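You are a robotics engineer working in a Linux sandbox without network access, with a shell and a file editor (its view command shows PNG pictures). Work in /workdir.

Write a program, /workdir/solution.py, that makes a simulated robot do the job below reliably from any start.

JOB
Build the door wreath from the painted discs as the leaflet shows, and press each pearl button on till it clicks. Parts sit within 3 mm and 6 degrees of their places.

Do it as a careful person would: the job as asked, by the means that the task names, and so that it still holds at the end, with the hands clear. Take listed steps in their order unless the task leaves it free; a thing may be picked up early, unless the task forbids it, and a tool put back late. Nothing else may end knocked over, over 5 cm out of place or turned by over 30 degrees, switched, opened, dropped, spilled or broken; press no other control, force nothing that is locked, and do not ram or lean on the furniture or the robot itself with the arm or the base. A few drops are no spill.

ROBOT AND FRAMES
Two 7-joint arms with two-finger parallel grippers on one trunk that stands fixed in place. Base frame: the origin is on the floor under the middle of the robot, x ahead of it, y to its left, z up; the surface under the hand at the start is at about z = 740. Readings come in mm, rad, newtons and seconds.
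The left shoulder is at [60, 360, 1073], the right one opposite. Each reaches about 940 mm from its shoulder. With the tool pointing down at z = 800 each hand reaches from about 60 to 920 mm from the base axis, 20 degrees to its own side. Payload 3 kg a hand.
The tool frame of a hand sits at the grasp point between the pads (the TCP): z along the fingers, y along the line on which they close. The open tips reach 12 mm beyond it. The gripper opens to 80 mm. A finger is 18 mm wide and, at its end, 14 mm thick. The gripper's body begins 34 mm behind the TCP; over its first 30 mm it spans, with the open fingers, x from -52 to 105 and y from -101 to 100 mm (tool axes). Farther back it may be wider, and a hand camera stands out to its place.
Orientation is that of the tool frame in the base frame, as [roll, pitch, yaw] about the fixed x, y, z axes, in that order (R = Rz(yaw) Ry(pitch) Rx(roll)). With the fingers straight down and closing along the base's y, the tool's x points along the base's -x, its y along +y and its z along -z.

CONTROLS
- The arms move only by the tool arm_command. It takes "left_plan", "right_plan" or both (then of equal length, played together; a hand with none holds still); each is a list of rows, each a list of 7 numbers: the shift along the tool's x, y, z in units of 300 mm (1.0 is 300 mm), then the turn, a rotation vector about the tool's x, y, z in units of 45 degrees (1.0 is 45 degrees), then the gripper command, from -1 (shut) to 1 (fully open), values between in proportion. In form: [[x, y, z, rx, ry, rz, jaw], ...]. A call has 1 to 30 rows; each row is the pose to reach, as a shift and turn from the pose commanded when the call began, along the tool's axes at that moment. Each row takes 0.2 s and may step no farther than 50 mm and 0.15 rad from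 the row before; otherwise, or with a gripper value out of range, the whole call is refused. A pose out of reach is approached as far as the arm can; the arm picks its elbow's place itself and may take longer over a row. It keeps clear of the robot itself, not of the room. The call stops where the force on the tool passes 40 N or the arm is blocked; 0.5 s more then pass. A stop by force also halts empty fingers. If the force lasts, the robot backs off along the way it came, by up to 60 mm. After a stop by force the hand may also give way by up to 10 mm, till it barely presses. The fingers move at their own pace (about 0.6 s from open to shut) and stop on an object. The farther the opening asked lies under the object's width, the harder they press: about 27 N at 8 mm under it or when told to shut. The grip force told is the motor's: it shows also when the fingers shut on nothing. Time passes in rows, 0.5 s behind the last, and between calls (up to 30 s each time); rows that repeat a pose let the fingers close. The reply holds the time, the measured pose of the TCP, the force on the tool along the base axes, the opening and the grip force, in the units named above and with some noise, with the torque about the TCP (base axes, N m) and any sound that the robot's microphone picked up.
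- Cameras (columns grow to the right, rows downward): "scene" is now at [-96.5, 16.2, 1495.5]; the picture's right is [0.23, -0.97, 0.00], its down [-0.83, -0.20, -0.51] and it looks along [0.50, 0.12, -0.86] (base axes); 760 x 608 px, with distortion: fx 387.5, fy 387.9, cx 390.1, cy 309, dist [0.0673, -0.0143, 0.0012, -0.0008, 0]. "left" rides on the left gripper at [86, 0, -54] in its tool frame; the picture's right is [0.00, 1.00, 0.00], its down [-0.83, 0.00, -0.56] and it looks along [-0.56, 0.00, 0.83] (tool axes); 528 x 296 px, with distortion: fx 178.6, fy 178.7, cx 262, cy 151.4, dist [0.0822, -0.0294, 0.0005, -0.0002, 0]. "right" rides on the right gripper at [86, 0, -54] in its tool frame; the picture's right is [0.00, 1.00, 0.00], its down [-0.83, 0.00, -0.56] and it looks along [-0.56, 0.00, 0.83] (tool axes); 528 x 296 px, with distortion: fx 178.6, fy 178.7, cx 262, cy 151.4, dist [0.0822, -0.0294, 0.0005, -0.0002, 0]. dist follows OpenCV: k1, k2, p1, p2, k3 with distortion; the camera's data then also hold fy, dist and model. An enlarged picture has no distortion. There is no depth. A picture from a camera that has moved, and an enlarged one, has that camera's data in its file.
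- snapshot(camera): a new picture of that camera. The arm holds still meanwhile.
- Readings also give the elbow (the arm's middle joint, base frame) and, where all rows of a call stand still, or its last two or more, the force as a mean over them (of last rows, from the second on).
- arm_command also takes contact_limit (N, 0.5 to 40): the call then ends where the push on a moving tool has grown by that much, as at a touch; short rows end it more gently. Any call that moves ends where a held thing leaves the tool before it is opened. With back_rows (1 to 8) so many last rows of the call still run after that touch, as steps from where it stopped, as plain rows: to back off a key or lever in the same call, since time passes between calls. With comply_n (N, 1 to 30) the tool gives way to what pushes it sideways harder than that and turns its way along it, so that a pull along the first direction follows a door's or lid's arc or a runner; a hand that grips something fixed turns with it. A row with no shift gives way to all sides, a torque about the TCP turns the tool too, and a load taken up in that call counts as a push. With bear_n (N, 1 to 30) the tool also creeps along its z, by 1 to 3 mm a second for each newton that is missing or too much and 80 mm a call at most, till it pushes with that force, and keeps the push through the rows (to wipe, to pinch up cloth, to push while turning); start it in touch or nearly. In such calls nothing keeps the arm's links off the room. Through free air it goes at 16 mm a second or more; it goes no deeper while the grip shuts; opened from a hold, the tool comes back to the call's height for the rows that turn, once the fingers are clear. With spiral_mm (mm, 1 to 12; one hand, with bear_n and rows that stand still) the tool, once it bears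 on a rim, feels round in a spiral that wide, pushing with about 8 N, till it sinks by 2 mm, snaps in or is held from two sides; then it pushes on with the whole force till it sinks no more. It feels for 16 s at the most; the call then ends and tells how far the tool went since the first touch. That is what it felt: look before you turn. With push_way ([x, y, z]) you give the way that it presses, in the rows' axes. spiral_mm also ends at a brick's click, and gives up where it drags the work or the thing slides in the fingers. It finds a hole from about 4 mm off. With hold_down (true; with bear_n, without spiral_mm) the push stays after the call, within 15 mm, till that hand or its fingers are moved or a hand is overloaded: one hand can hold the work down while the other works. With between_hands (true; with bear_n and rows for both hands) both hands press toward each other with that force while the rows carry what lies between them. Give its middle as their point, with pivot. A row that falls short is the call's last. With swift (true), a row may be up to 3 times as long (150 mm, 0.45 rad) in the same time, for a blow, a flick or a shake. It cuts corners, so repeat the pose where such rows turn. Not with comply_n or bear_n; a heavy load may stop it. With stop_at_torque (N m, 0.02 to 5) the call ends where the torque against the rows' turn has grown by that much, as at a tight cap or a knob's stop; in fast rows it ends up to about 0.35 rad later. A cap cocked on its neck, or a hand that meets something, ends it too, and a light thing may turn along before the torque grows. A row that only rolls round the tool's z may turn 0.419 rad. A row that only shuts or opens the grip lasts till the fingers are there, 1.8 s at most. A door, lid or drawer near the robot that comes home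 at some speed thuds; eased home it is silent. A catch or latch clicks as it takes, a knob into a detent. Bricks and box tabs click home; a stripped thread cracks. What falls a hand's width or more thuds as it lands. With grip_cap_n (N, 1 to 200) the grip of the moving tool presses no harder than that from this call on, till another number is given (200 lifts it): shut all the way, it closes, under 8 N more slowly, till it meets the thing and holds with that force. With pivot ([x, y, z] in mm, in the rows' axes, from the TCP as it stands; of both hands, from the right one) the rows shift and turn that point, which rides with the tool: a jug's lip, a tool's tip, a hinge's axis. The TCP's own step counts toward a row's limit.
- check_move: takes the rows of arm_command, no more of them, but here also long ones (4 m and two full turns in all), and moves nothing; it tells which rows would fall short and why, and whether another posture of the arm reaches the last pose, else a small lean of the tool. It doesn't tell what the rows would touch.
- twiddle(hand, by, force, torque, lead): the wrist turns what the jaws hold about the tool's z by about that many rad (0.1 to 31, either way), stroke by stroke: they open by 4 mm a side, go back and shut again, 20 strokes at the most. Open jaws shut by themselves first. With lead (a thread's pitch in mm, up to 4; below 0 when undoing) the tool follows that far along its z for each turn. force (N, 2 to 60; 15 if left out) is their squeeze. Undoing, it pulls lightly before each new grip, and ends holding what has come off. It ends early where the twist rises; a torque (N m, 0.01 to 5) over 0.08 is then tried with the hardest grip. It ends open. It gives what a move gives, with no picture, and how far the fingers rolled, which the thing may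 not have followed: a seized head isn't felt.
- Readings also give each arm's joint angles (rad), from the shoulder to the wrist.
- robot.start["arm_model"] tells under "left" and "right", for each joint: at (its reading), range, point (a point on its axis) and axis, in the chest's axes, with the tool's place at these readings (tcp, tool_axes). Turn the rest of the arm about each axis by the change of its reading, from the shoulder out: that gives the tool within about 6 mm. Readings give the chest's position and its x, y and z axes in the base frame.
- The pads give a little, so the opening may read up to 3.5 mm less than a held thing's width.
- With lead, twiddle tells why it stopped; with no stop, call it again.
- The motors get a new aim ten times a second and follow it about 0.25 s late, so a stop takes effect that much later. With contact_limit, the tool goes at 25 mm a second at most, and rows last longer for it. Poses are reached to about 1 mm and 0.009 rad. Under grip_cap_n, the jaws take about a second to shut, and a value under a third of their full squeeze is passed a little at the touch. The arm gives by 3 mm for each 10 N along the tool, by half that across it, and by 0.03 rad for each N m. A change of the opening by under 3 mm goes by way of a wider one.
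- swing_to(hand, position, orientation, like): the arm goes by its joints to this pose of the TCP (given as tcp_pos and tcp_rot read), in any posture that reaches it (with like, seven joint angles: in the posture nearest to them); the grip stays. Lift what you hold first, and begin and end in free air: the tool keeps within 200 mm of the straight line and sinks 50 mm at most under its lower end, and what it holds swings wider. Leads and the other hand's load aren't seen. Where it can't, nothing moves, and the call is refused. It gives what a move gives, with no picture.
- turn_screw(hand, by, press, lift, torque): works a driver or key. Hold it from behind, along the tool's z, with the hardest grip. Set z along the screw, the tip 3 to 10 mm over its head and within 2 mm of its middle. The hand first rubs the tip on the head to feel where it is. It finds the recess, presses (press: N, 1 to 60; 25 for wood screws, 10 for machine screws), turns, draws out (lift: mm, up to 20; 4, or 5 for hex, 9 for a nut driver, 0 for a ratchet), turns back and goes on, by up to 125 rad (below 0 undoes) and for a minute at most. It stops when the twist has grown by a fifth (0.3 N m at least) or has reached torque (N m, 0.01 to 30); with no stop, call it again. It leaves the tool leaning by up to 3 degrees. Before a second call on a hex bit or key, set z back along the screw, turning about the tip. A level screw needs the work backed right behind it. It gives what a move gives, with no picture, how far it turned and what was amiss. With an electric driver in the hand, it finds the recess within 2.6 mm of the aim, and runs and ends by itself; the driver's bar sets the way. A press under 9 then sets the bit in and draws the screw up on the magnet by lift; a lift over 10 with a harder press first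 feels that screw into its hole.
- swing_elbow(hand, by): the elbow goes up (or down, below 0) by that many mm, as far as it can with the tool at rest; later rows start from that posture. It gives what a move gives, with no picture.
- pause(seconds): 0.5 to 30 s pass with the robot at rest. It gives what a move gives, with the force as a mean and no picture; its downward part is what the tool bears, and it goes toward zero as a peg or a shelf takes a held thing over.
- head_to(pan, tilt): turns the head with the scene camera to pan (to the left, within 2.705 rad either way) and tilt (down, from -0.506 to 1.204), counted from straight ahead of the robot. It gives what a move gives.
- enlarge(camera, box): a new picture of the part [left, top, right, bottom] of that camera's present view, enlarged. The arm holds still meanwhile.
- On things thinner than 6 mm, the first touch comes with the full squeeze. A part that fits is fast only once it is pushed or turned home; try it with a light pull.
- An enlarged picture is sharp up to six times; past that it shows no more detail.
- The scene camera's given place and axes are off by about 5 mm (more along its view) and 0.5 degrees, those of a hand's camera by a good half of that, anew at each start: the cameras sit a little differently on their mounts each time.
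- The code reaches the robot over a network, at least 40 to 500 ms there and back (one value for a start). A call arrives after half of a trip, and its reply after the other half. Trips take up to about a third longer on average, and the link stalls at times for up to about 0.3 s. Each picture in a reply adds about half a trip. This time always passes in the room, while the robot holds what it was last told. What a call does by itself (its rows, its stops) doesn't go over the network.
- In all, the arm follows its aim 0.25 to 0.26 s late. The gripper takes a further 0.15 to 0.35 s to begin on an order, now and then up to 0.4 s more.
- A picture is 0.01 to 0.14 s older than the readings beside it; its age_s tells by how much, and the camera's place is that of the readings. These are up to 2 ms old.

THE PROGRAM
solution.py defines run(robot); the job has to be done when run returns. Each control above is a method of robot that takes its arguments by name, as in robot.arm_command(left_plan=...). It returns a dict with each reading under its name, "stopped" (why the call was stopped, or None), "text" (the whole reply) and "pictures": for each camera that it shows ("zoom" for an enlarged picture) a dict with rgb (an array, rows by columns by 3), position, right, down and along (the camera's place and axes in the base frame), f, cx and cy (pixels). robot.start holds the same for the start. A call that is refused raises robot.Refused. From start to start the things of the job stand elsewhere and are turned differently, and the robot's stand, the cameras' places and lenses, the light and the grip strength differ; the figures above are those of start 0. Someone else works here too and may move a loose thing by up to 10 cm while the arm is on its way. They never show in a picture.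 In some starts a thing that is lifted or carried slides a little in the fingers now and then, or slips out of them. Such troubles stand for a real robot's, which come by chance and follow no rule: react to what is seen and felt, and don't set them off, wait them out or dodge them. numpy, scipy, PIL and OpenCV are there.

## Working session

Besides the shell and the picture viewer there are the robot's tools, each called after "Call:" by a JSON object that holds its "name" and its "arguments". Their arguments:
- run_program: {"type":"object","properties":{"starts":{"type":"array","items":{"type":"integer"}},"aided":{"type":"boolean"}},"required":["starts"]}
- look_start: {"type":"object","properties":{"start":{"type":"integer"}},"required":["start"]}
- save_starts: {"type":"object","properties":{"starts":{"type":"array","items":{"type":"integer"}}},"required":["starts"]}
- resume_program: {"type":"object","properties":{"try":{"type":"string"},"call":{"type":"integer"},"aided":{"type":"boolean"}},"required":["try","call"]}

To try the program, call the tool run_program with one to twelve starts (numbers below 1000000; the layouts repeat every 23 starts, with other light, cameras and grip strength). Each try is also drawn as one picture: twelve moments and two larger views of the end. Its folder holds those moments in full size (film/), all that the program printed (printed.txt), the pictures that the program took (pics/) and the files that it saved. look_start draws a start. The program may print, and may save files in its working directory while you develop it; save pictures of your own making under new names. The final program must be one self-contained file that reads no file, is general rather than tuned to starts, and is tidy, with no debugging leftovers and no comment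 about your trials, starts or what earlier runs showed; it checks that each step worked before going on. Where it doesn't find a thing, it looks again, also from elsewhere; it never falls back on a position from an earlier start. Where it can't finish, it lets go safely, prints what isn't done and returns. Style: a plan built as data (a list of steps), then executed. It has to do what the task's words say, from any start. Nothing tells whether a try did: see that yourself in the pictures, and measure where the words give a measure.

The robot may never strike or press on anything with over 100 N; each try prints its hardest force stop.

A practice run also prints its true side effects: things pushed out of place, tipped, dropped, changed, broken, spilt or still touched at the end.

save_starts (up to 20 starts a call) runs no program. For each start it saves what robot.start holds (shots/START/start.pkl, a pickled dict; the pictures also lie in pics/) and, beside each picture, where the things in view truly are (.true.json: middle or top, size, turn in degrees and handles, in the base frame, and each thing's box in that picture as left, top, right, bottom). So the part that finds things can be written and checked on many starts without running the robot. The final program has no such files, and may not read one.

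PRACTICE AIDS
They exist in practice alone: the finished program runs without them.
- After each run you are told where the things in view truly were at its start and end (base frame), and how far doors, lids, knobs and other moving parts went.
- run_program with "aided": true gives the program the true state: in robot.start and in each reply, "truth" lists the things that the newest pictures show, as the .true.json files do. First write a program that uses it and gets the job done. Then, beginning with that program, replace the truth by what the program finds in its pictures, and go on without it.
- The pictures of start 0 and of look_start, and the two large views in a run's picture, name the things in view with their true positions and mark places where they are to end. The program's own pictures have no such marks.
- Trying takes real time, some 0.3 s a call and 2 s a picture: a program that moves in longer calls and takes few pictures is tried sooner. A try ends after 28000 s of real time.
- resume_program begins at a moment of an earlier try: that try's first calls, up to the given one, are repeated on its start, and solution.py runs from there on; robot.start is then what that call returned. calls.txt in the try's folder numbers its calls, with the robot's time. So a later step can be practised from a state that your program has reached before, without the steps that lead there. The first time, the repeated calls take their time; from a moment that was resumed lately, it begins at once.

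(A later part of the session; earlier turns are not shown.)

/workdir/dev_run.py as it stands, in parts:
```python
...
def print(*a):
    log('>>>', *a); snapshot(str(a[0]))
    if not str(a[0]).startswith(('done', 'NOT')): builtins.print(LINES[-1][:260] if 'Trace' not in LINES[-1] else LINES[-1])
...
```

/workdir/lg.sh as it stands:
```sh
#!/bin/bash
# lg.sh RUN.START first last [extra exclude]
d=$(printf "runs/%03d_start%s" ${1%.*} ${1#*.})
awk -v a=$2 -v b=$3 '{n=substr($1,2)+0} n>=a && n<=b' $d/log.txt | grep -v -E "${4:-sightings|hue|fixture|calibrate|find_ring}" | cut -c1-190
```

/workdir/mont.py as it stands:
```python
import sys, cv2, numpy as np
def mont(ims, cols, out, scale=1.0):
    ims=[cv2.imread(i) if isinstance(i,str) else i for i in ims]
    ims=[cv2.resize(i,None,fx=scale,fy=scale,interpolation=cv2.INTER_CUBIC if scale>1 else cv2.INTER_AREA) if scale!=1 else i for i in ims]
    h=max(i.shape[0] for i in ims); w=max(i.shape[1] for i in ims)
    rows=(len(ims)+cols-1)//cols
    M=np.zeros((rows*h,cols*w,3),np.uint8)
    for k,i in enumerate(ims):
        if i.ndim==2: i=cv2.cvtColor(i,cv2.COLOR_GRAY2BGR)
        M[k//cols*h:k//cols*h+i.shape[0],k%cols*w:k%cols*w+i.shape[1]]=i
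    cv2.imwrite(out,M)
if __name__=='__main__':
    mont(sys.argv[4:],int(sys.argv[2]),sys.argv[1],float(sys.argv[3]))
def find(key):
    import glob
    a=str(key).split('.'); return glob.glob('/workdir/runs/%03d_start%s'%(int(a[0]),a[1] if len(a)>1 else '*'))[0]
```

Call:
{"name": "run_program", "arguments": {"starts": [113,114,115,116,117,118,119,120]}}

```text
start 113: the program ran to its end; ended at 1060 s after 655 calls; force stops 0; side effects: none; picture: runs/023_start113/film.png
truly, at the start (base frame, mm): wreath ring middle [445.0, 239.0, 772.0], turned -85.0 degrees; short spacer middle [686.0, 483.0, 746.0], turned 97.0 degrees; violet flower disc middle [320.0, 722.0, 753.0], turned -52.0 degrees; tall spacer middle [456.0, -187.0, 763.0], turned -90.0 degrees; yellow flower disc middle [353.0, -140.0, 756.0], turned -40.0 degrees; short spacer middle [450.0, 607.0, 755.0], turned -106.0 degrees; pink flower disc middle [456.0, 490.0, 756.0], turned 10.0 degrees; tall spacer middle [655.0, -51.0, 750.0], turned -97.0 degrees; blue flower disc middle [456.0, -10.0, 756.0], turned 60.0 degrees; short spacer middle [319.0, 444.0, 755.0], turned 102.0 degrees; red flower disc middle [582.0, 690.0, 755.0], turned 19.0 degrees; tall spacer middle [456.0, -99.0, 763.0], turned -90.0 degrees; white flower disc middle [556.0, -209.0, 756.0], turned 163.0 degrees; wooden bow middle [566.0, 490.0, 758.0], turned -90.0 degrees; wooden butterfly middle [577.0, -10.0, 758.0], turned -90.0 degrees; pearl button middle [250.0, 179.0, 748.0], turned -177.0 degrees
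truly, at the end (base frame, mm): wreath ring middle [442.0, 239.0, 772.0], turned -83.0 degrees; short spacer middle [520.0, 302.0, 760.0], turned 56.0 degrees; violet flower disc middle [452.0, 147.0, 773.0], turned -167.0 degrees; tall spacer middle [429.0, 341.0, 768.0], turned -26.0 degrees; yellow flower disc middle [531.0, 205.0, 789.0], turned -2.0 degrees; short spacer middle [452.0, 146.0, 760.0], turned 144.0 degrees; pink flower disc middle [519.0, 302.0, 773.0], turned -44.0 degrees; tall spacer middle [531.0, 205.0, 768.0], turned -150.0 degrees; blue flower disc middle [430.0, 341.0, 789.0], turned 50.0 degrees; red flower disc middle [351.0, 283.0, 773.0], turned 12.0 degrees; tall spacer middle [363.0, 185.0, 768.0], turned -23.0 degrees; white flower disc middle [363.0, 185.0, 789.0], turned 140.0 degrees; wooden bow middle [297.0, 226.0, 799.0], turned -83.0 degrees; wooden butterfly middle [526.0, 134.0, 799.0], turned -82.0 degrees; pearl button middle [429.0, 341.0, 805.0], turned -26.0 degrees; pearl button middle [519.0, 302.0, 789.0], turned -132.0 degrees
done: picture 2, short spacer at 150 degrees from the hanger
done: picture 2, short spacer at 30 degrees from the hanger
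done: picture 2, short spacer at -90 degrees from the hanger
done: picture 3, red disc at 150 degrees from the hanger
done: picture 3, pink disc at 30 degrees from the hanger
done: picture 3, violet disc at -90 degrees from the hanger
done: picture 4, tall spacer at -150 degrees from the hanger
done: picture 4, tall spacer at 90 degrees from the hanger
done: picture 4, tall spacer at -30 degrees from the hanger
done: picture 5, white disc at -150 degrees from the hanger
done: picture 5, blue disc at 90 degrees from the hanger
done: picture 5, yellow disc at -30 degrees from the hanger
done: picture 6, pearl button at 150 degrees from the hanger
done: picture 6, pearl button at 30 degrees from the hanger
done: picture 6, pearl button at -90 degrees from the hanger
done: picture 6, pearl button at -150 degrees from the hanger
done: picture 6, pearl button at 90 degrees from the hanger
done: picture 6, pearl button at -30 degrees from the hanger
done: picture 7, butterfly at -60 degrees from the hanger
done: picture 7, bow at 180 degrees from the hanger

start 114: the program ran to its end; ended at 1104 s after 643 calls; force stops 0; side effects: none; picture: runs/023_start114/film.png
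truly, at the start (base frame, mm): wreath ring middle [548.0, 140.0, 772.0], turned -90.0 degrees; short spacer middle [454.0, 637.0, 746.0], turned -29.0 degrees; violet flower disc middle [453.0, 520.0, 756.0], turned -90.0 degrees; tall spacer middle [556.0, -287.0, 763.0], turned -90.0 degrees; yellow flower disc middle [453.0, -240.0, 756.0], turned -40.0 degrees; short spacer middle [528.0, 638.0, 746.0], turned -129.0 degrees; pink flower disc middle [556.0, 390.0, 756.0], turned 10.0 degrees; tall spacer middle [370.0, -100.0, 750.0], turned 87.0 degrees; blue flower disc middle [556.0, -110.0, 756.0], turned 60.0 degrees; short spacer middle [556.0, 479.0, 755.0], turned -90.0 degrees; red flower disc middle [761.0, 593.0, 752.0], turned 120.0 degrees; tall spacer middle [541.0, -370.0, 754.0], turned 145.0 degrees; white flower disc middle [707.0, -340.0, 753.0], turned -126.0 degrees; wooden bow middle [707.0, 392.0, 758.0], turned 179.0 degrees; wooden butterfly middle [677.0, -110.0, 758.0], turned -90.0 degrees; pearl button middle [407.0, 293.0, 748.0], turned -84.0 degrees
truly, at the end (base frame, mm): wreath ring middle [546.0, 143.0, 772.0], turned -90.0 degrees; violet flower disc middle [546.0, 49.0, 773.0], turned -164.0 degrees; tall spacer middle [461.0, 99.0, 768.0], turned 18.0 degrees; yellow flower disc middle [631.0, 99.0, 789.0], turned 22.0 degrees; short spacer middle [631.0, 196.0, 760.0], turned -146.0 degrees; pink flower disc middle [632.0, 196.0, 773.0], turned 29.0 degrees; tall spacer middle [631.0, 98.0, 768.0], turned 164.0 degrees; blue flower disc middle [547.0, 246.0, 789.0], turned 45.0 degrees; short spacer middle [462.0, 197.0, 760.0], turned -148.0 degrees; red flower disc middle [462.0, 197.0, 773.0], turned -10.0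 degrees; white flower disc middle [462.0, 100.0, 789.0], turned -106.0 degrees; wooden bow middle [400.0, 148.0, 799.0], turned -90.0 degrees; wooden butterfly middle [617.0, 28.0, 799.0], turned -90.0 degrees; pearl button middle [631.0, 196.0, 789.0], turned -48.0 degrees; pearl button middle [461.0, 99.0, 805.0], turned 13.0 degrees; pearl button middle [546.0, 50.0, 789.0], turned -156.0 degrees
done: picture 2, short spacer at 150 degrees from the hanger
done: picture 2, short spacer at 30 degrees from the hanger
picture 2, short spacer at -90 degrees from the hanger: the left hand did not arrive: stopped in row 21 (left hand): the held thing left the tool; the commanded pose is now the measured one
done: picture 2, short spacer at -90 degrees from the hanger
done: picture 3, red disc at 150 degrees from the hanger
done: picture 3, pink disc at 30 degrees from the hanger
done: picture 3, violet disc at -90 degrees from the hanger
done: picture 4, tall spacer at -150 degrees from the hanger
done: picture 4, tall spacer at 90 degrees from the hanger
done: picture 4, tall spacer at -30 degrees from the hanger
done: picture 5, white disc at -150 degrees from the hanger
done: picture 5, blue disc at 90 degrees from the hanger
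done: picture 5, yellow disc at -30 degrees from the hanger
done: picture 6, pearl button at 150 degrees from the hanger
done: picture 6, pearl button at 30 degrees from the hanger
done: picture 6, pearl button at -90 degrees from the hanger
done: picture 6, pearl button at -150 degrees from the hanger
done: picture 6, pearl button at 90 degrees from the hanger
done: picture 6, pearl button at -30 degrees from the hanger
done: picture 7, butterfly at -60 degrees from the hanger
done: picture 7, bow at 180 degrees from the hanger

start 115: the program ran to its end; ended at 1031 s after 674 calls; force stops 0; side effects: none; picture: runs/023_start115/film.png
truly, at the start (base frame, mm): wreath ring middle [448.0, 190.0, 772.0], turned -90.0 degrees; short spacer middle [606.0, 346.0, 746.0], turned -2.0 degrees; violet flower disc middle [353.0, 570.0, 756.0], turned -90.0 degrees; tall spacer middle [336.0, -337.0, 754.0], turned 70.0 degrees; yellow flower disc middle [353.0, -190.0, 756.0], turned -40.0 degrees; short spacer middle [309.0, 431.0, 755.0], turned -113.0 degrees; pink flower disc middle [456.0, 440.0, 756.0], turned 10.0 degrees; tall spacer middle [456.0, -193.0, 763.0], turned -90.0 degrees; blue flower disc middle [456.0, -60.0, 756.0], turned 60.0 degrees; short spacer middle [427.0, 729.0, 746.0], turned -48.0 degrees; red flower disc middle [559.0, 570.0, 756.0], turned 110.0 degrees; tall spacer middle [349.0, 25.0, 750.0], turned 2.0 degrees; white flower disc middle [559.0, -190.0, 756.0], turned 160.0 degrees; wooden bow middle [566.0, 440.0, 758.0], turned -90.0 degrees; wooden butterfly middle [577.0, -60.0, 758.0], turned -90.0 degrees; pearl button middle [573.0, 710.0, 748.0], turned -127.0 degrees
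truly, at the end (base frame, mm): wreath ring middle [445.0, 191.0, 772.0], turned -89.0 degrees; short spacer middle [360.0, 243.0, 760.0], turned -142.0 degrees; violet flower disc middle [446.0, 97.0, 773.0], turned 123.0 degrees; yellow flower disc middle [530.0, 147.0, 789.0], turned 59.0 degrees; pink flower disc middle [529.0, 245.0, 773.0], turned -51.0 degrees; tall spacer middle [361.0, 145.0, 768.0], turned -16.0 degrees; blue flower disc middle [444.0, 293.0, 789.0], turned 31.0 degrees; red flower disc middle [360.0, 243.0, 773.0], turned 124.0 degrees; white flower disc middle [361.0, 145.0, 789.0], turned -88.0 degrees; wooden bow middle [300.0, 193.0, 799.0], turned -90.0 degrees; wooden butterfly middle [519.0, 77.0, 799.0], turned -89.0 degrees; pearl button middle [531.0, 147.0, 805.0], turned 88.0 degrees; pearl button middle [529.0, 245.0, 789.0], turned 148.0 degrees; pearl button middle [361.0, 145.0, 805.0], turned 42.0 degrees; pearl button middle [444.0, 293.0, 805.0], turned 78.0 degrees; pearl button middle [360.0, 243.0, 789.0], turned 162.0 degrees
done: picture 2, short spacer at 150 degrees from the hanger
done: picture 2, short spacer at 30 degrees from the hanger
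picture 2, short spacer at -90 degrees from the hanger: the left hand did not arrive: stopped in row 20 (left hand): the held thing left the tool; the commanded pose is now the measured one
done: picture 2, short spacer at -90 degrees from the hanger
done: picture 3, red disc at 150 degrees from the hanger
done: picture 3, pink disc at 30 degrees from the hanger
done: picture 3, violet disc at -90 degrees from the hanger
done: picture 4, tall spacer at -150 degrees from the hanger
done: picture 4, tall spacer at 90 degrees from the hanger
done: picture 4, tall spacer at -30 degrees from the hanger
done: picture 5, white disc at -150 degrees from the hanger
done: picture 5, blue disc at 90 degrees from the hanger
done: picture 5, yellow disc at -30 degrees from the hanger
done: picture 6, pearl button at 150 degrees from the hanger
done: picture 6, pearl button at 30 degrees from the hanger
done: picture 6, pearl button at -90 degrees from the hanger
done: picture 6, pearl button at -150 degrees from the hanger
done: picture 6, pearl button at 90 degrees from the hanger
done: picture 6, pearl button at -30 degrees from the hanger
done: picture 7, butterfly at -60 degrees from the hanger
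done: picture 7, bow at 180 degrees from the hanger

start 116: the program ran to its end; ended at 1210 s after 703 calls; force stops 0; side effects: none; picture: runs/023_start116/film.png
truly, at the start (base frame, mm): wreath ring middle [548.0, 140.0, 772.0], turned -90.0 degrees; short spacer middle [476.0, 631.0, 746.0], turned -85.0 degrees; violet flower disc middle [453.0, 520.0, 756.0], turned -90.0 degrees; tall spacer middle [362.0, -83.0, 750.0], turned -91.0 degrees; yellow flower disc middle [420.0, -312.0, 756.0], turned 166.0 degrees; short spacer middle [365.0, 285.0, 746.0], turned -42.0 degrees; pink flower disc middle [556.0, 390.0, 756.0], turned 10.0 degrees; tall spacer middle [621.0, -238.0, 763.0], turned -26.0 degrees; blue flower disc middle [555.0, -119.0, 756.0], turned 61.0 degrees; short spacer middle [600.0, 634.0, 746.0], turned 110.0 degrees; red flower disc middle [811.0, 534.0, 747.0], turned -77.0 degrees; tall spacer middle [526.0, -375.0, 754.0], turned -34.0 degrees; white flower disc middle [736.0, -320.0, 754.0], turned -9.0 degrees; wooden bow middle [692.0, 330.0, 758.0], turned -76.0 degrees; wooden butterfly middle [699.0, -137.0, 758.0], turned 3.0 degrees; pearl button middle [543.0, 636.0, 749.0], turned 172.0 degrees
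truly, at the end (base frame, mm): wreath ring middle [548.0, 141.0, 772.0], turned -91.0 degrees; short spacer middle [633.0, 194.0, 760.0], turned -114.0 degrees; violet flower disc middle [547.0, 47.0, 773.0], turned -59.0 degrees; tall spacer middle [632.0, 95.0, 768.0], turned -172.0 degrees; yellow flower disc middle [632.0, 96.0, 789.0], turned -168.0 degrees; short spacer middle [464.0, 195.0, 760.0], turned -70.0 degrees; pink flower disc middle [634.0, 193.0, 773.0], turned 23.0 degrees; tall spacer middle [463.0, 98.0, 768.0], turned -61.0 degrees; blue flower disc middle [549.0, 243.0, 789.0], turned 90.0 degrees; short spacer middle [547.0, 47.0, 760.0], turned 7.0 degrees; red flower disc middle [464.0, 195.0, 773.0], turned 160.0 degrees; tall spacer middle [549.0, 243.0, 768.0], turned 54.0 degrees; white flower disc middle [463.0, 97.0, 789.0], turned 128.0 degrees; wooden bow middle [403.0, 147.0, 799.0], turned -90.0 degrees; wooden butterfly middle [619.0, 26.0, 799.0], turned -91.0 degrees; pearl button middle [632.0, 96.0, 805.0], turned 105.0 degrees
done: picture 2, short spacer at 150 degrees from the hanger
done: picture 2, short spacer at 30 degrees from the hanger
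done: picture 2, short spacer at -90 degrees from the hanger
done: picture 3, red disc at 150 degrees from the hanger
done: picture 3, pink disc at 30 degrees from the hanger
done: picture 3, violet disc at -90 degrees from the hanger
picture 4, tall spacer at -150 degrees from the hanger: the tall spacer is not where it was seen
done: picture 4, tall spacer at -150 degrees from the hanger
done: picture 4, tall spacer at 90 degrees from the hanger
done: picture 4, tall spacer at -30 degrees from the hanger
done: picture 5, white disc at -150 degrees from the hanger
done: picture 5, blue disc at 90 degrees from the hanger
done: picture 5, yellow disc at -30 degrees from the hanger
done: picture 6, pearl button at 150 degrees from the hanger
done: picture 6, pearl button at 30 degrees from the hanger
done: picture 6, pearl button at -90 degrees from the hanger
done: picture 6, pearl button at -150 degrees from the hanger
done: picture 6, pearl button at 90 degrees from the hanger
done: picture 6, pearl button at -30 degrees from the hanger
done: picture 7, butterfly at -60 degrees from the hanger
done: picture 7, bow at 180 degrees from the hanger

start 117: the program ran to its end; ended at 1051 s after 650 calls; force stops 0; side effects: none; picture: runs/023_start117/film.png
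truly, at the start (base frame, mm): wreath ring middle [521.0, 189.0, 772.0], turned -91.0 degrees; short spacer middle [366.0, 472.0, 755.0], turned 117.0 degrees; violet flower disc middle [364.0, 618.0, 756.0], turned 51.0 degrees; tall spacer middle [497.0, -227.0, 763.0], turned 129.0 degrees; yellow flower disc middle [360.0, -259.0, 756.0], turned -54.0 degrees; short spacer middle [729.0, 477.0, 746.0], turned -176.0 degrees; pink flower disc middle [506.0, 431.0, 756.0], turned 10.0 degrees; tall spacer middle [489.0, -358.0, 754.0], turned 4.0 degrees; blue flower disc middle [503.0, -64.0, 756.0], turned 61.0 degrees; short spacer middle [347.0, 358.0, 752.0], turned -8.0 degrees; red flower disc middle [667.0, 626.0, 756.0], turned 58.0 degrees; tall spacer middle [340.0, -104.0, 763.0], turned 24.0 degrees; white flower disc middle [608.0, -192.0, 756.0], turned 161.0 degrees; wooden bow middle [616.0, 432.0, 758.0], turned -90.0 degrees; wooden butterfly middle [623.0, -62.0, 758.0], turned -89.0 degrees; pearl button middle [617.0, 369.0, 757.0], turned 137.0 degrees
truly, at the end (base frame, mm): wreath ring middle [526.0, 189.0, 772.0], turned -91.0 degrees; violet flower disc middle [525.0, 96.0, 773.0], turned 83.0 degrees; tall spacer middle [527.0, 291.0, 768.0], turned 79.0 degrees; yellow flower disc middle [611.0, 143.0, 789.0], turned -84.0 degrees; short spacer middle [612.0, 242.0, 760.0], turned 141.0 degrees; pink flower disc middle [612.0, 241.0, 773.0], turned -6.0 degrees; tall spacer middle [610.0, 143.0, 768.0], turned 20.0 degrees; blue flower disc middle [528.0, 291.0, 789.0], turned 43.0 degrees; red flower disc middle [442.0, 244.0, 773.0], turned -48.0 degrees; white flower disc middle [441.0, 146.0, 789.0], turned -110.0 degrees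; wooden bow middle [381.0, 196.0, 799.0], turned -91.0 degrees; wooden butterfly middle [597.0, 73.0, 799.0], turned -92.0 degrees; pearl button middle [442.0, 244.0, 789.0], turned 147.0 degrees; pearl button middle [525.0, 96.0, 789.0], turned -43.0 degrees; pearl button middle [528.0, 292.0, 805.0], turned 54.0 degrees; pearl button middle [610.0, 143.0, 805.0], turned -165.0 degrees
done: picture 2, short spacer at 150 degrees from the hanger
done: picture 2, short spacer at 30 degrees from the hanger
done: picture 2, short spacer at -90 degrees from the hanger
done: picture 3, red disc at 150 degrees from the hanger
done: picture 3, pink disc at 30 degrees from the hanger
done: picture 3, violet disc at -90 degrees from the hanger
done: picture 4, tall spacer at -150 degrees from the hanger
done: picture 4, tall spacer at 90 degrees from the hanger
done: picture 4, tall spacer at -30 degrees from the hanger
done: picture 5, white disc at -150 degrees from the hanger
done: picture 5, blue disc at 90 degrees from the hanger
done: picture 5, yellow disc at -30 degrees from the hanger
done: picture 6, pearl button at 150 degrees from the hanger
done: picture 6, pearl button at 30 degrees from the hanger
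done: picture 6, pearl button at -90 degrees from the hanger
done: picture 6, pearl button at -150 degrees from the hanger
done: picture 6, pearl button at 90 degrees from the hanger
done: picture 6, pearl button at -30 degrees from the hanger
done: picture 7, butterfly at -60 degrees from the hanger
picture 7, bow at 180 degrees from the hanger: the bow is not where it was seen
done: picture 7, bow at 180 degrees from the hanger

start 118: the program ran to its end; ended at 856 s after 529 calls; force stops 0; side effects: none; picture: runs/023_start118/film.png
truly, at the start (base frame, mm): wreath ring middle [598.0, 90.0, 772.0], turned -90.0 degrees; short spacer middle [576.0, 579.0, 746.0], turned -122.0 degrees; violet flower disc middle [503.0, 470.0, 756.0], turned -90.0 degrees; tall spacer middle [640.0, -435.0, 754.0], turned -46.0 degrees; yellow flower disc middle [501.0, -334.0, 756.0], turned -111.0 degrees; short spacer middle [434.0, 251.0, 746.0], turned 13.0 degrees; pink flower disc middle [606.0, 340.0, 756.0], turned 10.0 degrees; tall spacer middle [453.0, -196.0, 763.0], turned -105.0 degrees; blue flower disc middle [605.0, -139.0, 756.0], turned 60.0 degrees; short spacer middle [803.0, 331.0, 746.0], turned 170.0 degrees; red flower disc middle [709.0, 470.0, 756.0], turned 110.0 degrees; tall spacer middle [645.0, -368.0, 754.0], turned -16.0 degrees; white flower disc middle [776.0, -315.0, 756.0], turned -1.0 degrees; wooden bow middle [716.0, 340.0, 758.0], turned -90.0 degrees; wooden butterfly middle [725.0, -138.0, 758.0], turned -90.0 degrees; pearl button middle [639.0, 594.0, 748.0], turned -18.0 degrees
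truly, at the end (base frame, mm): wreath ring middle [596.0, 88.0, 772.0], turned -90.0 degrees; short spacer middle [596.0, -6.0, 760.0], turned -149.0 degrees; violet flower disc middle [596.0, -6.0, 773.0], turned 150.0 degrees; tall spacer middle [681.0, 44.0, 768.0], turned -81.0 degrees; yellow flower disc middle [681.0, 43.0, 789.0], turned -67.0 degrees; short spacer middle [511.0, 142.0, 760.0], turned 10.0 degrees; pink flower disc middle [681.0, 141.0, 773.0], turned -37.0 degrees; tall spacer middle [512.0, 44.0, 768.0], turned -49.0 degrees; blue flower disc middle [596.0, 190.0, 789.0], turned 89.0 degrees; red flower disc middle [511.0, 141.0, 773.0], turned 66.0 degrees; tall spacer middle [596.0, 190.0, 768.0], turned -10.0 degrees; white flower disc middle [512.0, 43.0, 789.0], turned 29.0 degrees; wooden bow middle [450.0, 92.0, 799.0], turned -90.0 degrees; wooden butterfly middle [668.0, -27.0, 799.0], turned -90.0 degrees; pearl button middle [596.0, 190.0, 805.0], turned -126.0 degrees; pearl button middle [511.0, 43.0, 805.0], turned -103.0 degrees
done: picture 2, short spacer at 150 degrees from the hanger
done: picture 2, short spacer at 30 degrees from the hanger
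done: picture 2, short spacer at -90 degrees from the hanger
done: picture 3, red disc at 150 degrees from the hanger
done: picture 3, pink disc at 30 degrees from the hanger
done: picture 3, violet disc at -90 degrees from the hanger
done: picture 4, tall spacer at -150 degrees from the hanger
done: picture 4, tall spacer at 90 degrees from the hanger
done: picture 4, tall spacer at -30 degrees from the hanger
done: picture 5, white disc at -150 degrees from the hanger
done: picture 5, blue disc at 90 degrees from the hanger
done: picture 5, yellow disc at -30 degrees from the hanger
done: picture 6, pearl button at 150 degrees from the hanger
done: picture 6, pearl button at 30 degrees from the hanger
done: picture 6, pearl button at -90 degrees from the hanger
done: picture 6, pearl button at -150 degrees from the hanger
done: picture 6, pearl button at 90 degrees from the hanger
done: picture 6, pearl button at -30 degrees from the hanger
done: picture 7, butterfly at -60 degrees from the hanger
done: picture 7, bow at 180 degrees from the hanger

start 119: the program ran to its end; ended at 1090 s after 600 calls; force stops 0; side effects: none; picture: runs/023_start119/film.png
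truly, at the start (base frame, mm): wreath ring middle [548.0, 290.0, 772.0], turned -90.0 degrees; short spacer middle [608.0, 779.0, 746.0], turned -122.0 degrees; violet flower disc middle [418.0, 749.0, 754.0], turned 38.0 degrees; tall spacer middle [556.0, -231.0, 754.0], turned 68.0 degrees; yellow flower disc middle [453.0, -90.0, 756.0], turned -40.0 degrees; short spacer middle [435.0, 560.0, 755.0], turned 18.0 degrees; pink flower disc middle [556.0, 540.0, 756.0], turned 10.0 degrees; tall spacer middle [694.0, -69.0, 763.0], turned 89.0 degrees; blue flower disc middle [556.0, 40.0, 756.0], turned 60.0 degrees; short spacer middle [716.0, 459.0, 746.0], turned 170.0 degrees; red flower disc middle [659.0, 670.0, 756.0], turned 110.0 degrees; tall spacer middle [390.0, 128.0, 754.0], turned 84.0 degrees; white flower disc middle [713.0, -197.0, 752.0], turned 0.0 degrees; wooden bow middle [666.0, 540.0, 758.0], turned -90.0 degrees; wooden butterfly middle [726.0, 24.0, 757.0], turned 155.0 degrees; pearl button middle [421.0, 445.0, 748.0], turned 79.0 degrees
truly, at the end (base frame, mm): wreath ring middle [550.0, 292.0, 772.0], turned -90.0 degrees; violet flower disc middle [550.0, 198.0, 773.0], turned 9.0 degrees; tall spacer middle [635.0, 247.0, 768.0], turned 102.0 degrees; yellow flower disc middle [635.0, 247.0, 789.0], turned -68.0 degrees; pink flower disc middle [634.0, 346.0, 773.0], turned -39.0 degrees; tall spacer middle [549.0, 394.0, 768.0], turned 57.0 degrees; blue flower disc middle [549.0, 394.0, 789.0], turned 46.0 degrees; short spacer middle [465.0, 344.0, 760.0], turned -115.0 degrees; red flower disc middle [465.0, 344.0, 773.0], turned 19.0 degrees; white flower disc middle [466.0, 247.0, 789.0], turned -45.0 degrees;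 wooden bow middle [404.0, 295.0, 799.0], turned -90.0 degrees; wooden butterfly middle [623.0, 177.0, 799.0], turned -89.0 degrees; pearl button middle [465.0, 345.0, 789.0], turned 81.0 degrees; pearl button middle [465.0, 247.0, 805.0], turned -105.0 degrees; pearl button middle [549.0, 394.0, 805.0], turned 107.0 degrees; pearl button middle [551.0, 198.0, 789.0], turned -158.0 degrees
done: picture 2, short spacer at 150 degrees from the hanger
done: picture 2, short spacer at 30 degrees from the hanger
done: picture 2, short spacer at -90 degrees from the hanger
done: picture 3, red disc at 150 degrees from the hanger
done: picture 3, pink disc at 30 degrees from the hanger
done: picture 3, violet disc at -90 degrees from the hanger
done: picture 4, tall spacer at -150 degrees from the hanger
done: picture 4, tall spacer at 90 degrees from the hanger
done: picture 4, tall spacer at -30 degrees from the hanger
done: picture 5, white disc at -150 degrees from the hanger
done: picture 5, blue disc at 90 degrees from the hanger
done: picture 5, yellow disc at -30 degrees from the hanger
done: picture 6, pearl button at 150 degrees from the hanger
done: picture 6, pearl button at 30 degrees from the hanger
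done: picture 6, pearl button at -90 degrees from the hanger
done: picture 6, pearl button at -150 degrees from the hanger
done: picture 6, pearl button at 90 degrees from the hanger
done: picture 6, pearl button at -30 degrees from the hanger
done: picture 7, butterfly at -60 degrees from the hanger
done: picture 7, bow at 180 degrees from the hanger

start 120: the program ran to its end; ended at 1456 s after 915 calls; force stops 0; side effects: none; picture: runs/023_start120/film.png
truly, at the start (base frame, mm): wreath ring middle [548.0, 240.0, 772.0], turned -90.0 degrees; short spacer middle [620.0, 667.0, 755.0], turned -179.0 degrees; violet flower disc middle [453.0, 620.0, 756.0], turned -90.0 degrees; tall spacer middle [753.0, -6.0, 754.0], turned -50.0 degrees; yellow flower disc middle [436.0, -130.0, 756.0], turned -43.0 degrees; short spacer middle [604.0, 723.0, 746.0], turned 89.0 degrees; pink flower disc middle [556.0, 490.0, 756.0], turned 10.0 degrees; tall spacer middle [539.0, -138.0, 763.0], turned -93.0 degrees; blue flower disc middle [545.0, -5.0, 756.0], turned 57.0 degrees; short spacer middle [402.0, 433.0, 755.0], turned -103.0 degrees; red flower disc middle [726.0, 688.0, 755.0], turned -25.0 degrees; tall spacer middle [558.0, -273.0, 754.0], turned -111.0 degrees; white flower disc middle [709.0, -193.0, 755.0], turned -122.0 degrees; wooden bow middle [666.0, 490.0, 758.0], turned -90.0 degrees; wooden butterfly middle [665.0, -10.0, 758.0], turned -93.0 degrees; pearl button middle [370.0, 372.0, 748.0], turned -175.0 degrees
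truly, at the end (base frame, mm): wreath ring middle [545.0, 238.0, 772.0], turned -90.0 degrees; short spacer middle [545.0, 145.0, 760.0], turned 56.0 degrees; violet flower disc middle [545.0, 145.0, 773.0], turned -60.0 degrees; tall spacer middle [460.0, 194.0, 768.0], turned 33.0 degrees; yellow flower disc middle [630.0, 193.0, 789.0], turned -71.0 degrees; short spacer middle [630.0, 292.0, 760.0], turned 75.0 degrees; pink flower disc middle [630.0, 292.0, 773.0], turned -49.0 degrees; tall spacer middle [546.0, 341.0, 768.0], turned -107.0 degrees; blue flower disc middle [545.0, 341.0, 789.0], turned 87.0 degrees; short spacer middle [461.0, 292.0, 760.0], turned -106.0 degrees; red flower disc middle [461.0, 293.0, 773.0], turned 6.0 degrees; tall spacer middle [630.0, 194.0, 768.0], turned -24.0 degrees; white flower disc middle [460.0, 195.0, 789.0], turned -136.0 degrees; wooden bow middle [399.0, 243.0, 799.0], turned -91.0 degrees; wooden butterfly middle [617.0, 124.0, 799.0], turned -90.0 degrees; pearl button middle [630.0, 292.0, 789.0], turned -145.0 degrees
done: picture 2, short spacer at 150 degrees from the hanger
picture 2, short spacer at 30 degrees from the hanger: the left hand did not arrive: stopped in row 10 (left hand): the held thing left the tool; the commanded pose is now the measured one
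picture 2, short spacer at 30 degrees from the hanger: the left hand did not arrive: stopped in row 1 (left hand): the held thing left the tool; the commanded pose is now the measured one
done: picture 2, short spacer at 30 degrees from the hanger
done: picture 2, short spacer at -90 degrees from the hanger
done: picture 3, red disc at 150 degrees from the hanger
done: picture 3, pink disc at 30 degrees from the hanger
done: picture 3, violet disc at -90 degrees from the hanger
done: picture 4, tall spacer at -150 degrees from the hanger
done: picture 4, tall spacer at 90 degrees from the hanger
done: picture 4, tall spacer at -30 degrees from the hanger
done: picture 5, white disc at -150 degrees from the hanger
done: picture 5, blue disc at 90 degrees from the hanger
done: picture 5, yellow disc at -30 degrees from the hanger
done: picture 6, pearl button at 150 degrees from the hanger
done: picture 6, pearl button at 30 degrees from the hanger
done: picture 6, pearl button at -90 degrees from the hanger
done: picture 6, pearl button at -150 degrees from the hanger
done: picture 6, pearl button at 90 degrees from the hanger
done: picture 6, pearl button at -30 degrees from the hanger
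done: picture 7, butterfly at -60 degrees from the hanger
done: picture 7, bow at 180 degrees from the hanger
```

```bash
cd /workdir && cat > /tmp/w/ends.py <<'EOF'
import sys,glob,json,cv2,numpy as np
sys.path.insert(0,'/workdir')
from mont import mont
ims=[]
for d in sorted(glob.glob('/workdir/runs/%03d_start*'%int(sys.argv[1]))):
    im=cv2.imread(sorted(glob.glob(d+'/film/*.png'))[-1]); hsv=cv2.cvtColor(im,cv2.COLOR_BGR2HSV)
    m=((hsv[...,0]>125)&(hsv[...,0]<170)&(hsv[...,1]>50)&(hsv[...,2]>70)).astype(np.float32)
    r=cv2.blur(m,(61,61)); y,x=np.unravel_index(r.argmax(),r.shape)
    c=cv2.copyMakeBorder(im,80,80,80,80,0)[y+20:y+150,x+5:x+145]
    c=cv2.resize(c,None,fx=3,fy=3,interpolation=cv2.INTER_CUBIC); cv2.putText(c,d.split('start')[1],(4,24),0,.8,(0,0,255),2); ims.append(c)
mont(ims,4,'/workdir/v/ends.png')
EOF
python3 /tmp/w/ends.py 23; for s in 114 115 120; do echo == $s; grep -n "left the tool" runs/023_start$s/calls.txt | cut -c1-200; done; head -c 600 runs/023_start120/calls.txt; ./lg.sh 22.102 186 204 'hue|track|seat' | cut -c1-200;  ./lg.sh 22.102 708 721 'hue|track|seat' | cut -c1-200
```

```text
== 114
== 115
== 120
1 2.5 s arm_command
2 5.2 s arm_command
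3 6.5 s head_to
4 6.8 s enlarge
5 7.1 s enlarge
6 9.2 s head_to
7 9.4 s enlarge
8 11.9 s arm_command
9 13.3 s swing_to
10 15.2 s arm_command
11 16.6 s swing_to
12 16.9 s enlarge
13 17.3 s enlarge
14 18.7 s enlarge
15 19.1 s enlarge
16 19.5 s enlarge
17 20.3 s enlarge
18 20.9 s enlarge
19 21.5 s enlarge
20 22.0 s enlarge
21 22.7 s enlarge
22 23.2 s enlarge
23 23.7 s enlarge
24 26.9 s arm_command
25 27.1 s enlarge
26 30.2 s arm_command
27 30.5 s enlarge
28 34.2 s arm_command
29 34.4 s enlarge
30 36.8 s arm_command
31 37.0 s enlarge
32 41.1 s arm_command
33[186 214s]    touch left 1.9 off [ 0.1 -0.5  1.9] limit 4 force [-0.3, 0.2, 0.4] (0.0 cpu)
[190 218s] >>> done: picture 2, short spacer at 30 degrees from the hanger
[190 218s]    choose short spacer at [274.6 436.8 750.9] tilt 90: left direct False cost 61.9 width 21.8 play 5.5 tool [278.2 435.8 761.  -35.4  11.7  40.3] (0.1 cpu)
[192 221s]    measure short spacer left 1 [274.5 437.2 750.9] tilt 90 fit 0.63 
[194 227s]    measure short spacer left 2 [274.2 436.5 750.9] tilt 90 fit 0.71 
[194 227s]    choose short spacer at [274.2 436.5 750.9] tilt 90: left direct False cost 62.9 width 21.8 play 5.5 tool [277.8 435.4 761.  -36.2  12.3  40.1] (0.1 cpu)
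[196 233s]    confirm short spacer moved [ 0.6  0.5 -0. ] turn 0.0 fit 0.71
[198 237s]    touch left 0.0 off [-0.4 -0.  -1.1] limit 6 force [-0.1, -0.6, 0.0] (0.0 cpu)
[202 242s]    pick width 19.5 held [-3.9 -0.   9.9] lean 48 (0.0 cpu)
[202 242s] put_down left
[202 242s]    choose short spacer at [382.6 468.4 755.2] tilt 0: left direct True cost 3.2 width 21.8 play 5.5 tool [382.6 468.4 763.2 -33.6  -0.    0. ] (0.7 cpu)
[202 242s]    onward rank 0 of 20 (0.7 cpu)
[203 246s] STOPPED stopped in row 11 (left hand): the held thing left the tool; the commanded pose is now the measured one
[203 246s] >>> picture 2, short spacer at -90 degrees from the hanger: the left hand did not arrive: stopped in row 11 (left hand): the held thing left the tool; the commanded pose is now th
[708 1066s] >>> done: picture 7, butterfly at -60 degrees from the hanger
[708 1066s]    choose bow at [574.1 426.3 758. ] tilt 0: left direct False cost 41.6 width 20.9 play 5.5 tool [574.1 426.3 767.7 -44.9   0.   -0. ] (1.8 cpu)
[712 1076s]    measure bow left 1 [573.6 426.5 758. ] tilt 0 fit 0.75 
[712 1076s]    choose bow at [573.6 426.5 758. ] tilt 0: left direct True cost 8.2 width 20.9 play 5.5 tool [573.6 428.9 769.4  82.4 -14.   -0. ] (1.0 cpu)
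[714 1081s]    confirm bow moved [ 0.1 -0.1  0. ] turn 0.0 fit 0.66
[716 1085s]    touch left 0.0 off [ 0.1 -0.7  0.1] limit 6 force [0.1, -0.7, 0.3] (0.0 cpu)
[719 1089s]    pick width 19.8 held [-1.1  0.  11.4] lean 14 (0.0 cpu)
[720 1092s] STOPPED stopped in row 10 (left hand): the held thing left the tool; the commanded pose is now the measured one
[720 1092s] >>> picture 7, bow at 180 degrees from the hanger: the left hand did not arrive: stopped in row 10 (left hand): the held thing left the tool; the commanded pose is now the measur
```

View /workdir/v/ends.png

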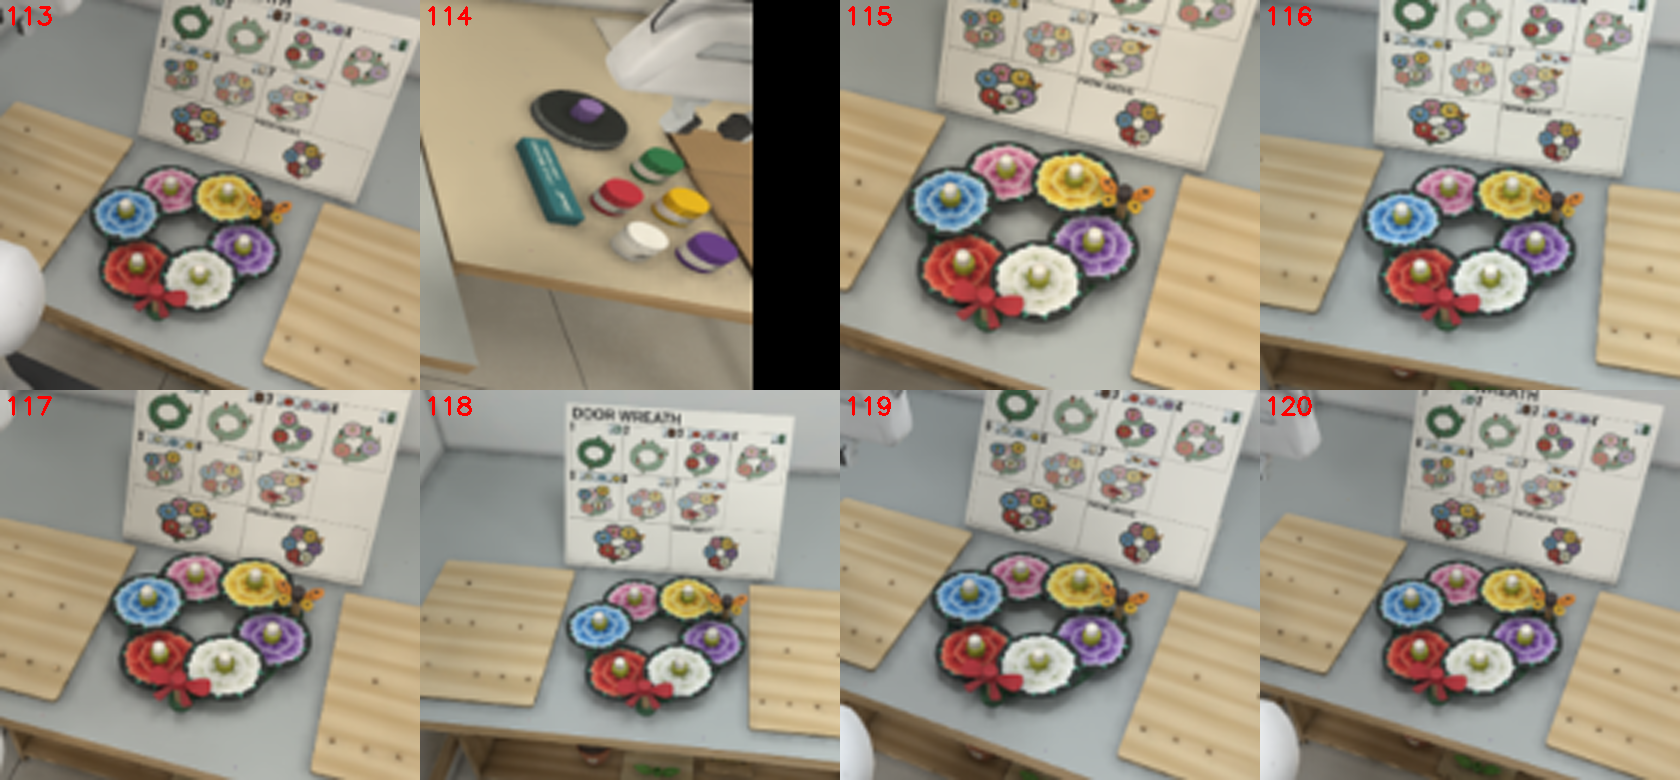

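```bash
cd /workdir && python3 - <<'EOF'
import cv2,glob,re,numpy as np,collections
im=cv2.imread(sorted(glob.glob('runs/023_start114/film/*.png'))[-1]); cv2.imwrite('v/a.png',cv2.resize(im,None,fx=1.6,fy=1.6,interpolation=cv2.INTER_CUBIC))
rows=[]
for f in sorted(glob.glob('runs/0*/log.txt')):
    if int(f[5:8])<12: continue
    kind=None; last=None
    for l in open(f):
        m=re.search(r'confirm (.*?) moved',l)
        if m: kind=m[1]
        m=re.search(r'pick width ([\d.]+) held \[(.*?)\] lean (-?\d+)',l)
        if m: last=[f[5:-8],kind,float(m[1]),*map(float,m[2].split()),int(m[3]),0]; rows.append(last)
        if 'left the tool' in l and 'STOPPED' in l and last: last[-1]=1; print(last, l[:60].strip())
print(len(rows),'picks',sum(r[-1] for r in rows),'slips')
for name,sel in (('z<9',lambda r:r[5]<9),('z9-11',lambda r:9<=r[5]<11),('z>=11',lambda r:r[5]>=11),('|x|>3',lambda r:abs(r[3])>3),('lean>30',lambda r:r[6]>30),('short',lambda r:r[1]=='short spacer')):
    s=[r for r in rows if sel(r)]; print(name,len(s),sum(r[-1] for r in s))
EOF
```

```text
['012_start1', 'tall spacer', 20.2, -4.0, -0.0, 9.8, 62, 1] [307 488s] STOPPED stopped in row 20 (left hand): the held t
['013_start4', 'short spacer', 20.9, -0.4, -0.0, 8.0, 0, 1] [203 342s] STOPPED stopped in row 16 (left hand): the held t
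['013_start9', 'short spacer', 21.0, -0.3, -0.0, 8.3, 0, 1] [213 312s] STOPPED stopped in row 6 (left hand): the held th
['013_start9', 'red disc', 24.4, 0.5, 0.0, 9.0, 0, 1] [621 934s] STOPPED stopped in row 12 (left hand): the held t
['013_start9', 'red disc', 24.6, -0.7, 0.0, 9.2, 0, 1] [690 1027s] STOPPED stopped in row 26 (left hand): the held
['013_start9', 'red disc', 25.5, 0.3, 0.0, 8.8, 0, 1] [763 1134s] STOPPED stopped in row 28 (left hand): the held
['014_start23', 'tall spacer', 20.8, 0.5, 0.0, 6.3, 0, 1] [405 626s] STOPPED stopped in row 10 (right hand): the held
['015_start16', 'blue disc', 24.8, -0.9, -0.0, 8.6, 0, 1] [399 853s] STOPPED stopped in row 6 (left hand): the held th
['016_start27', 'pink disc', 0.0, -1.0, -0.0, 8.4, 0, 1] [257 309s] STOPPED stopped in row 1 (left hand): the held th
['022_start102', 'short spacer', 19.5, -3.9, -0.0, 9.9, 48, 1] [203 246s] STOPPED stopped in row 11 (left hand): the held t
['022_start102', 'bow', 19.8, -1.1, 0.0, 11.4, 14, 1] [720 1092s] STOPPED stopped in row 10 (left hand): the held
1044 picks 11 slips
z<9 591 6
z9-11 269 4
z>=11 184 1
|x|>3 73 2
lean>30 82 2
short 176 3
```

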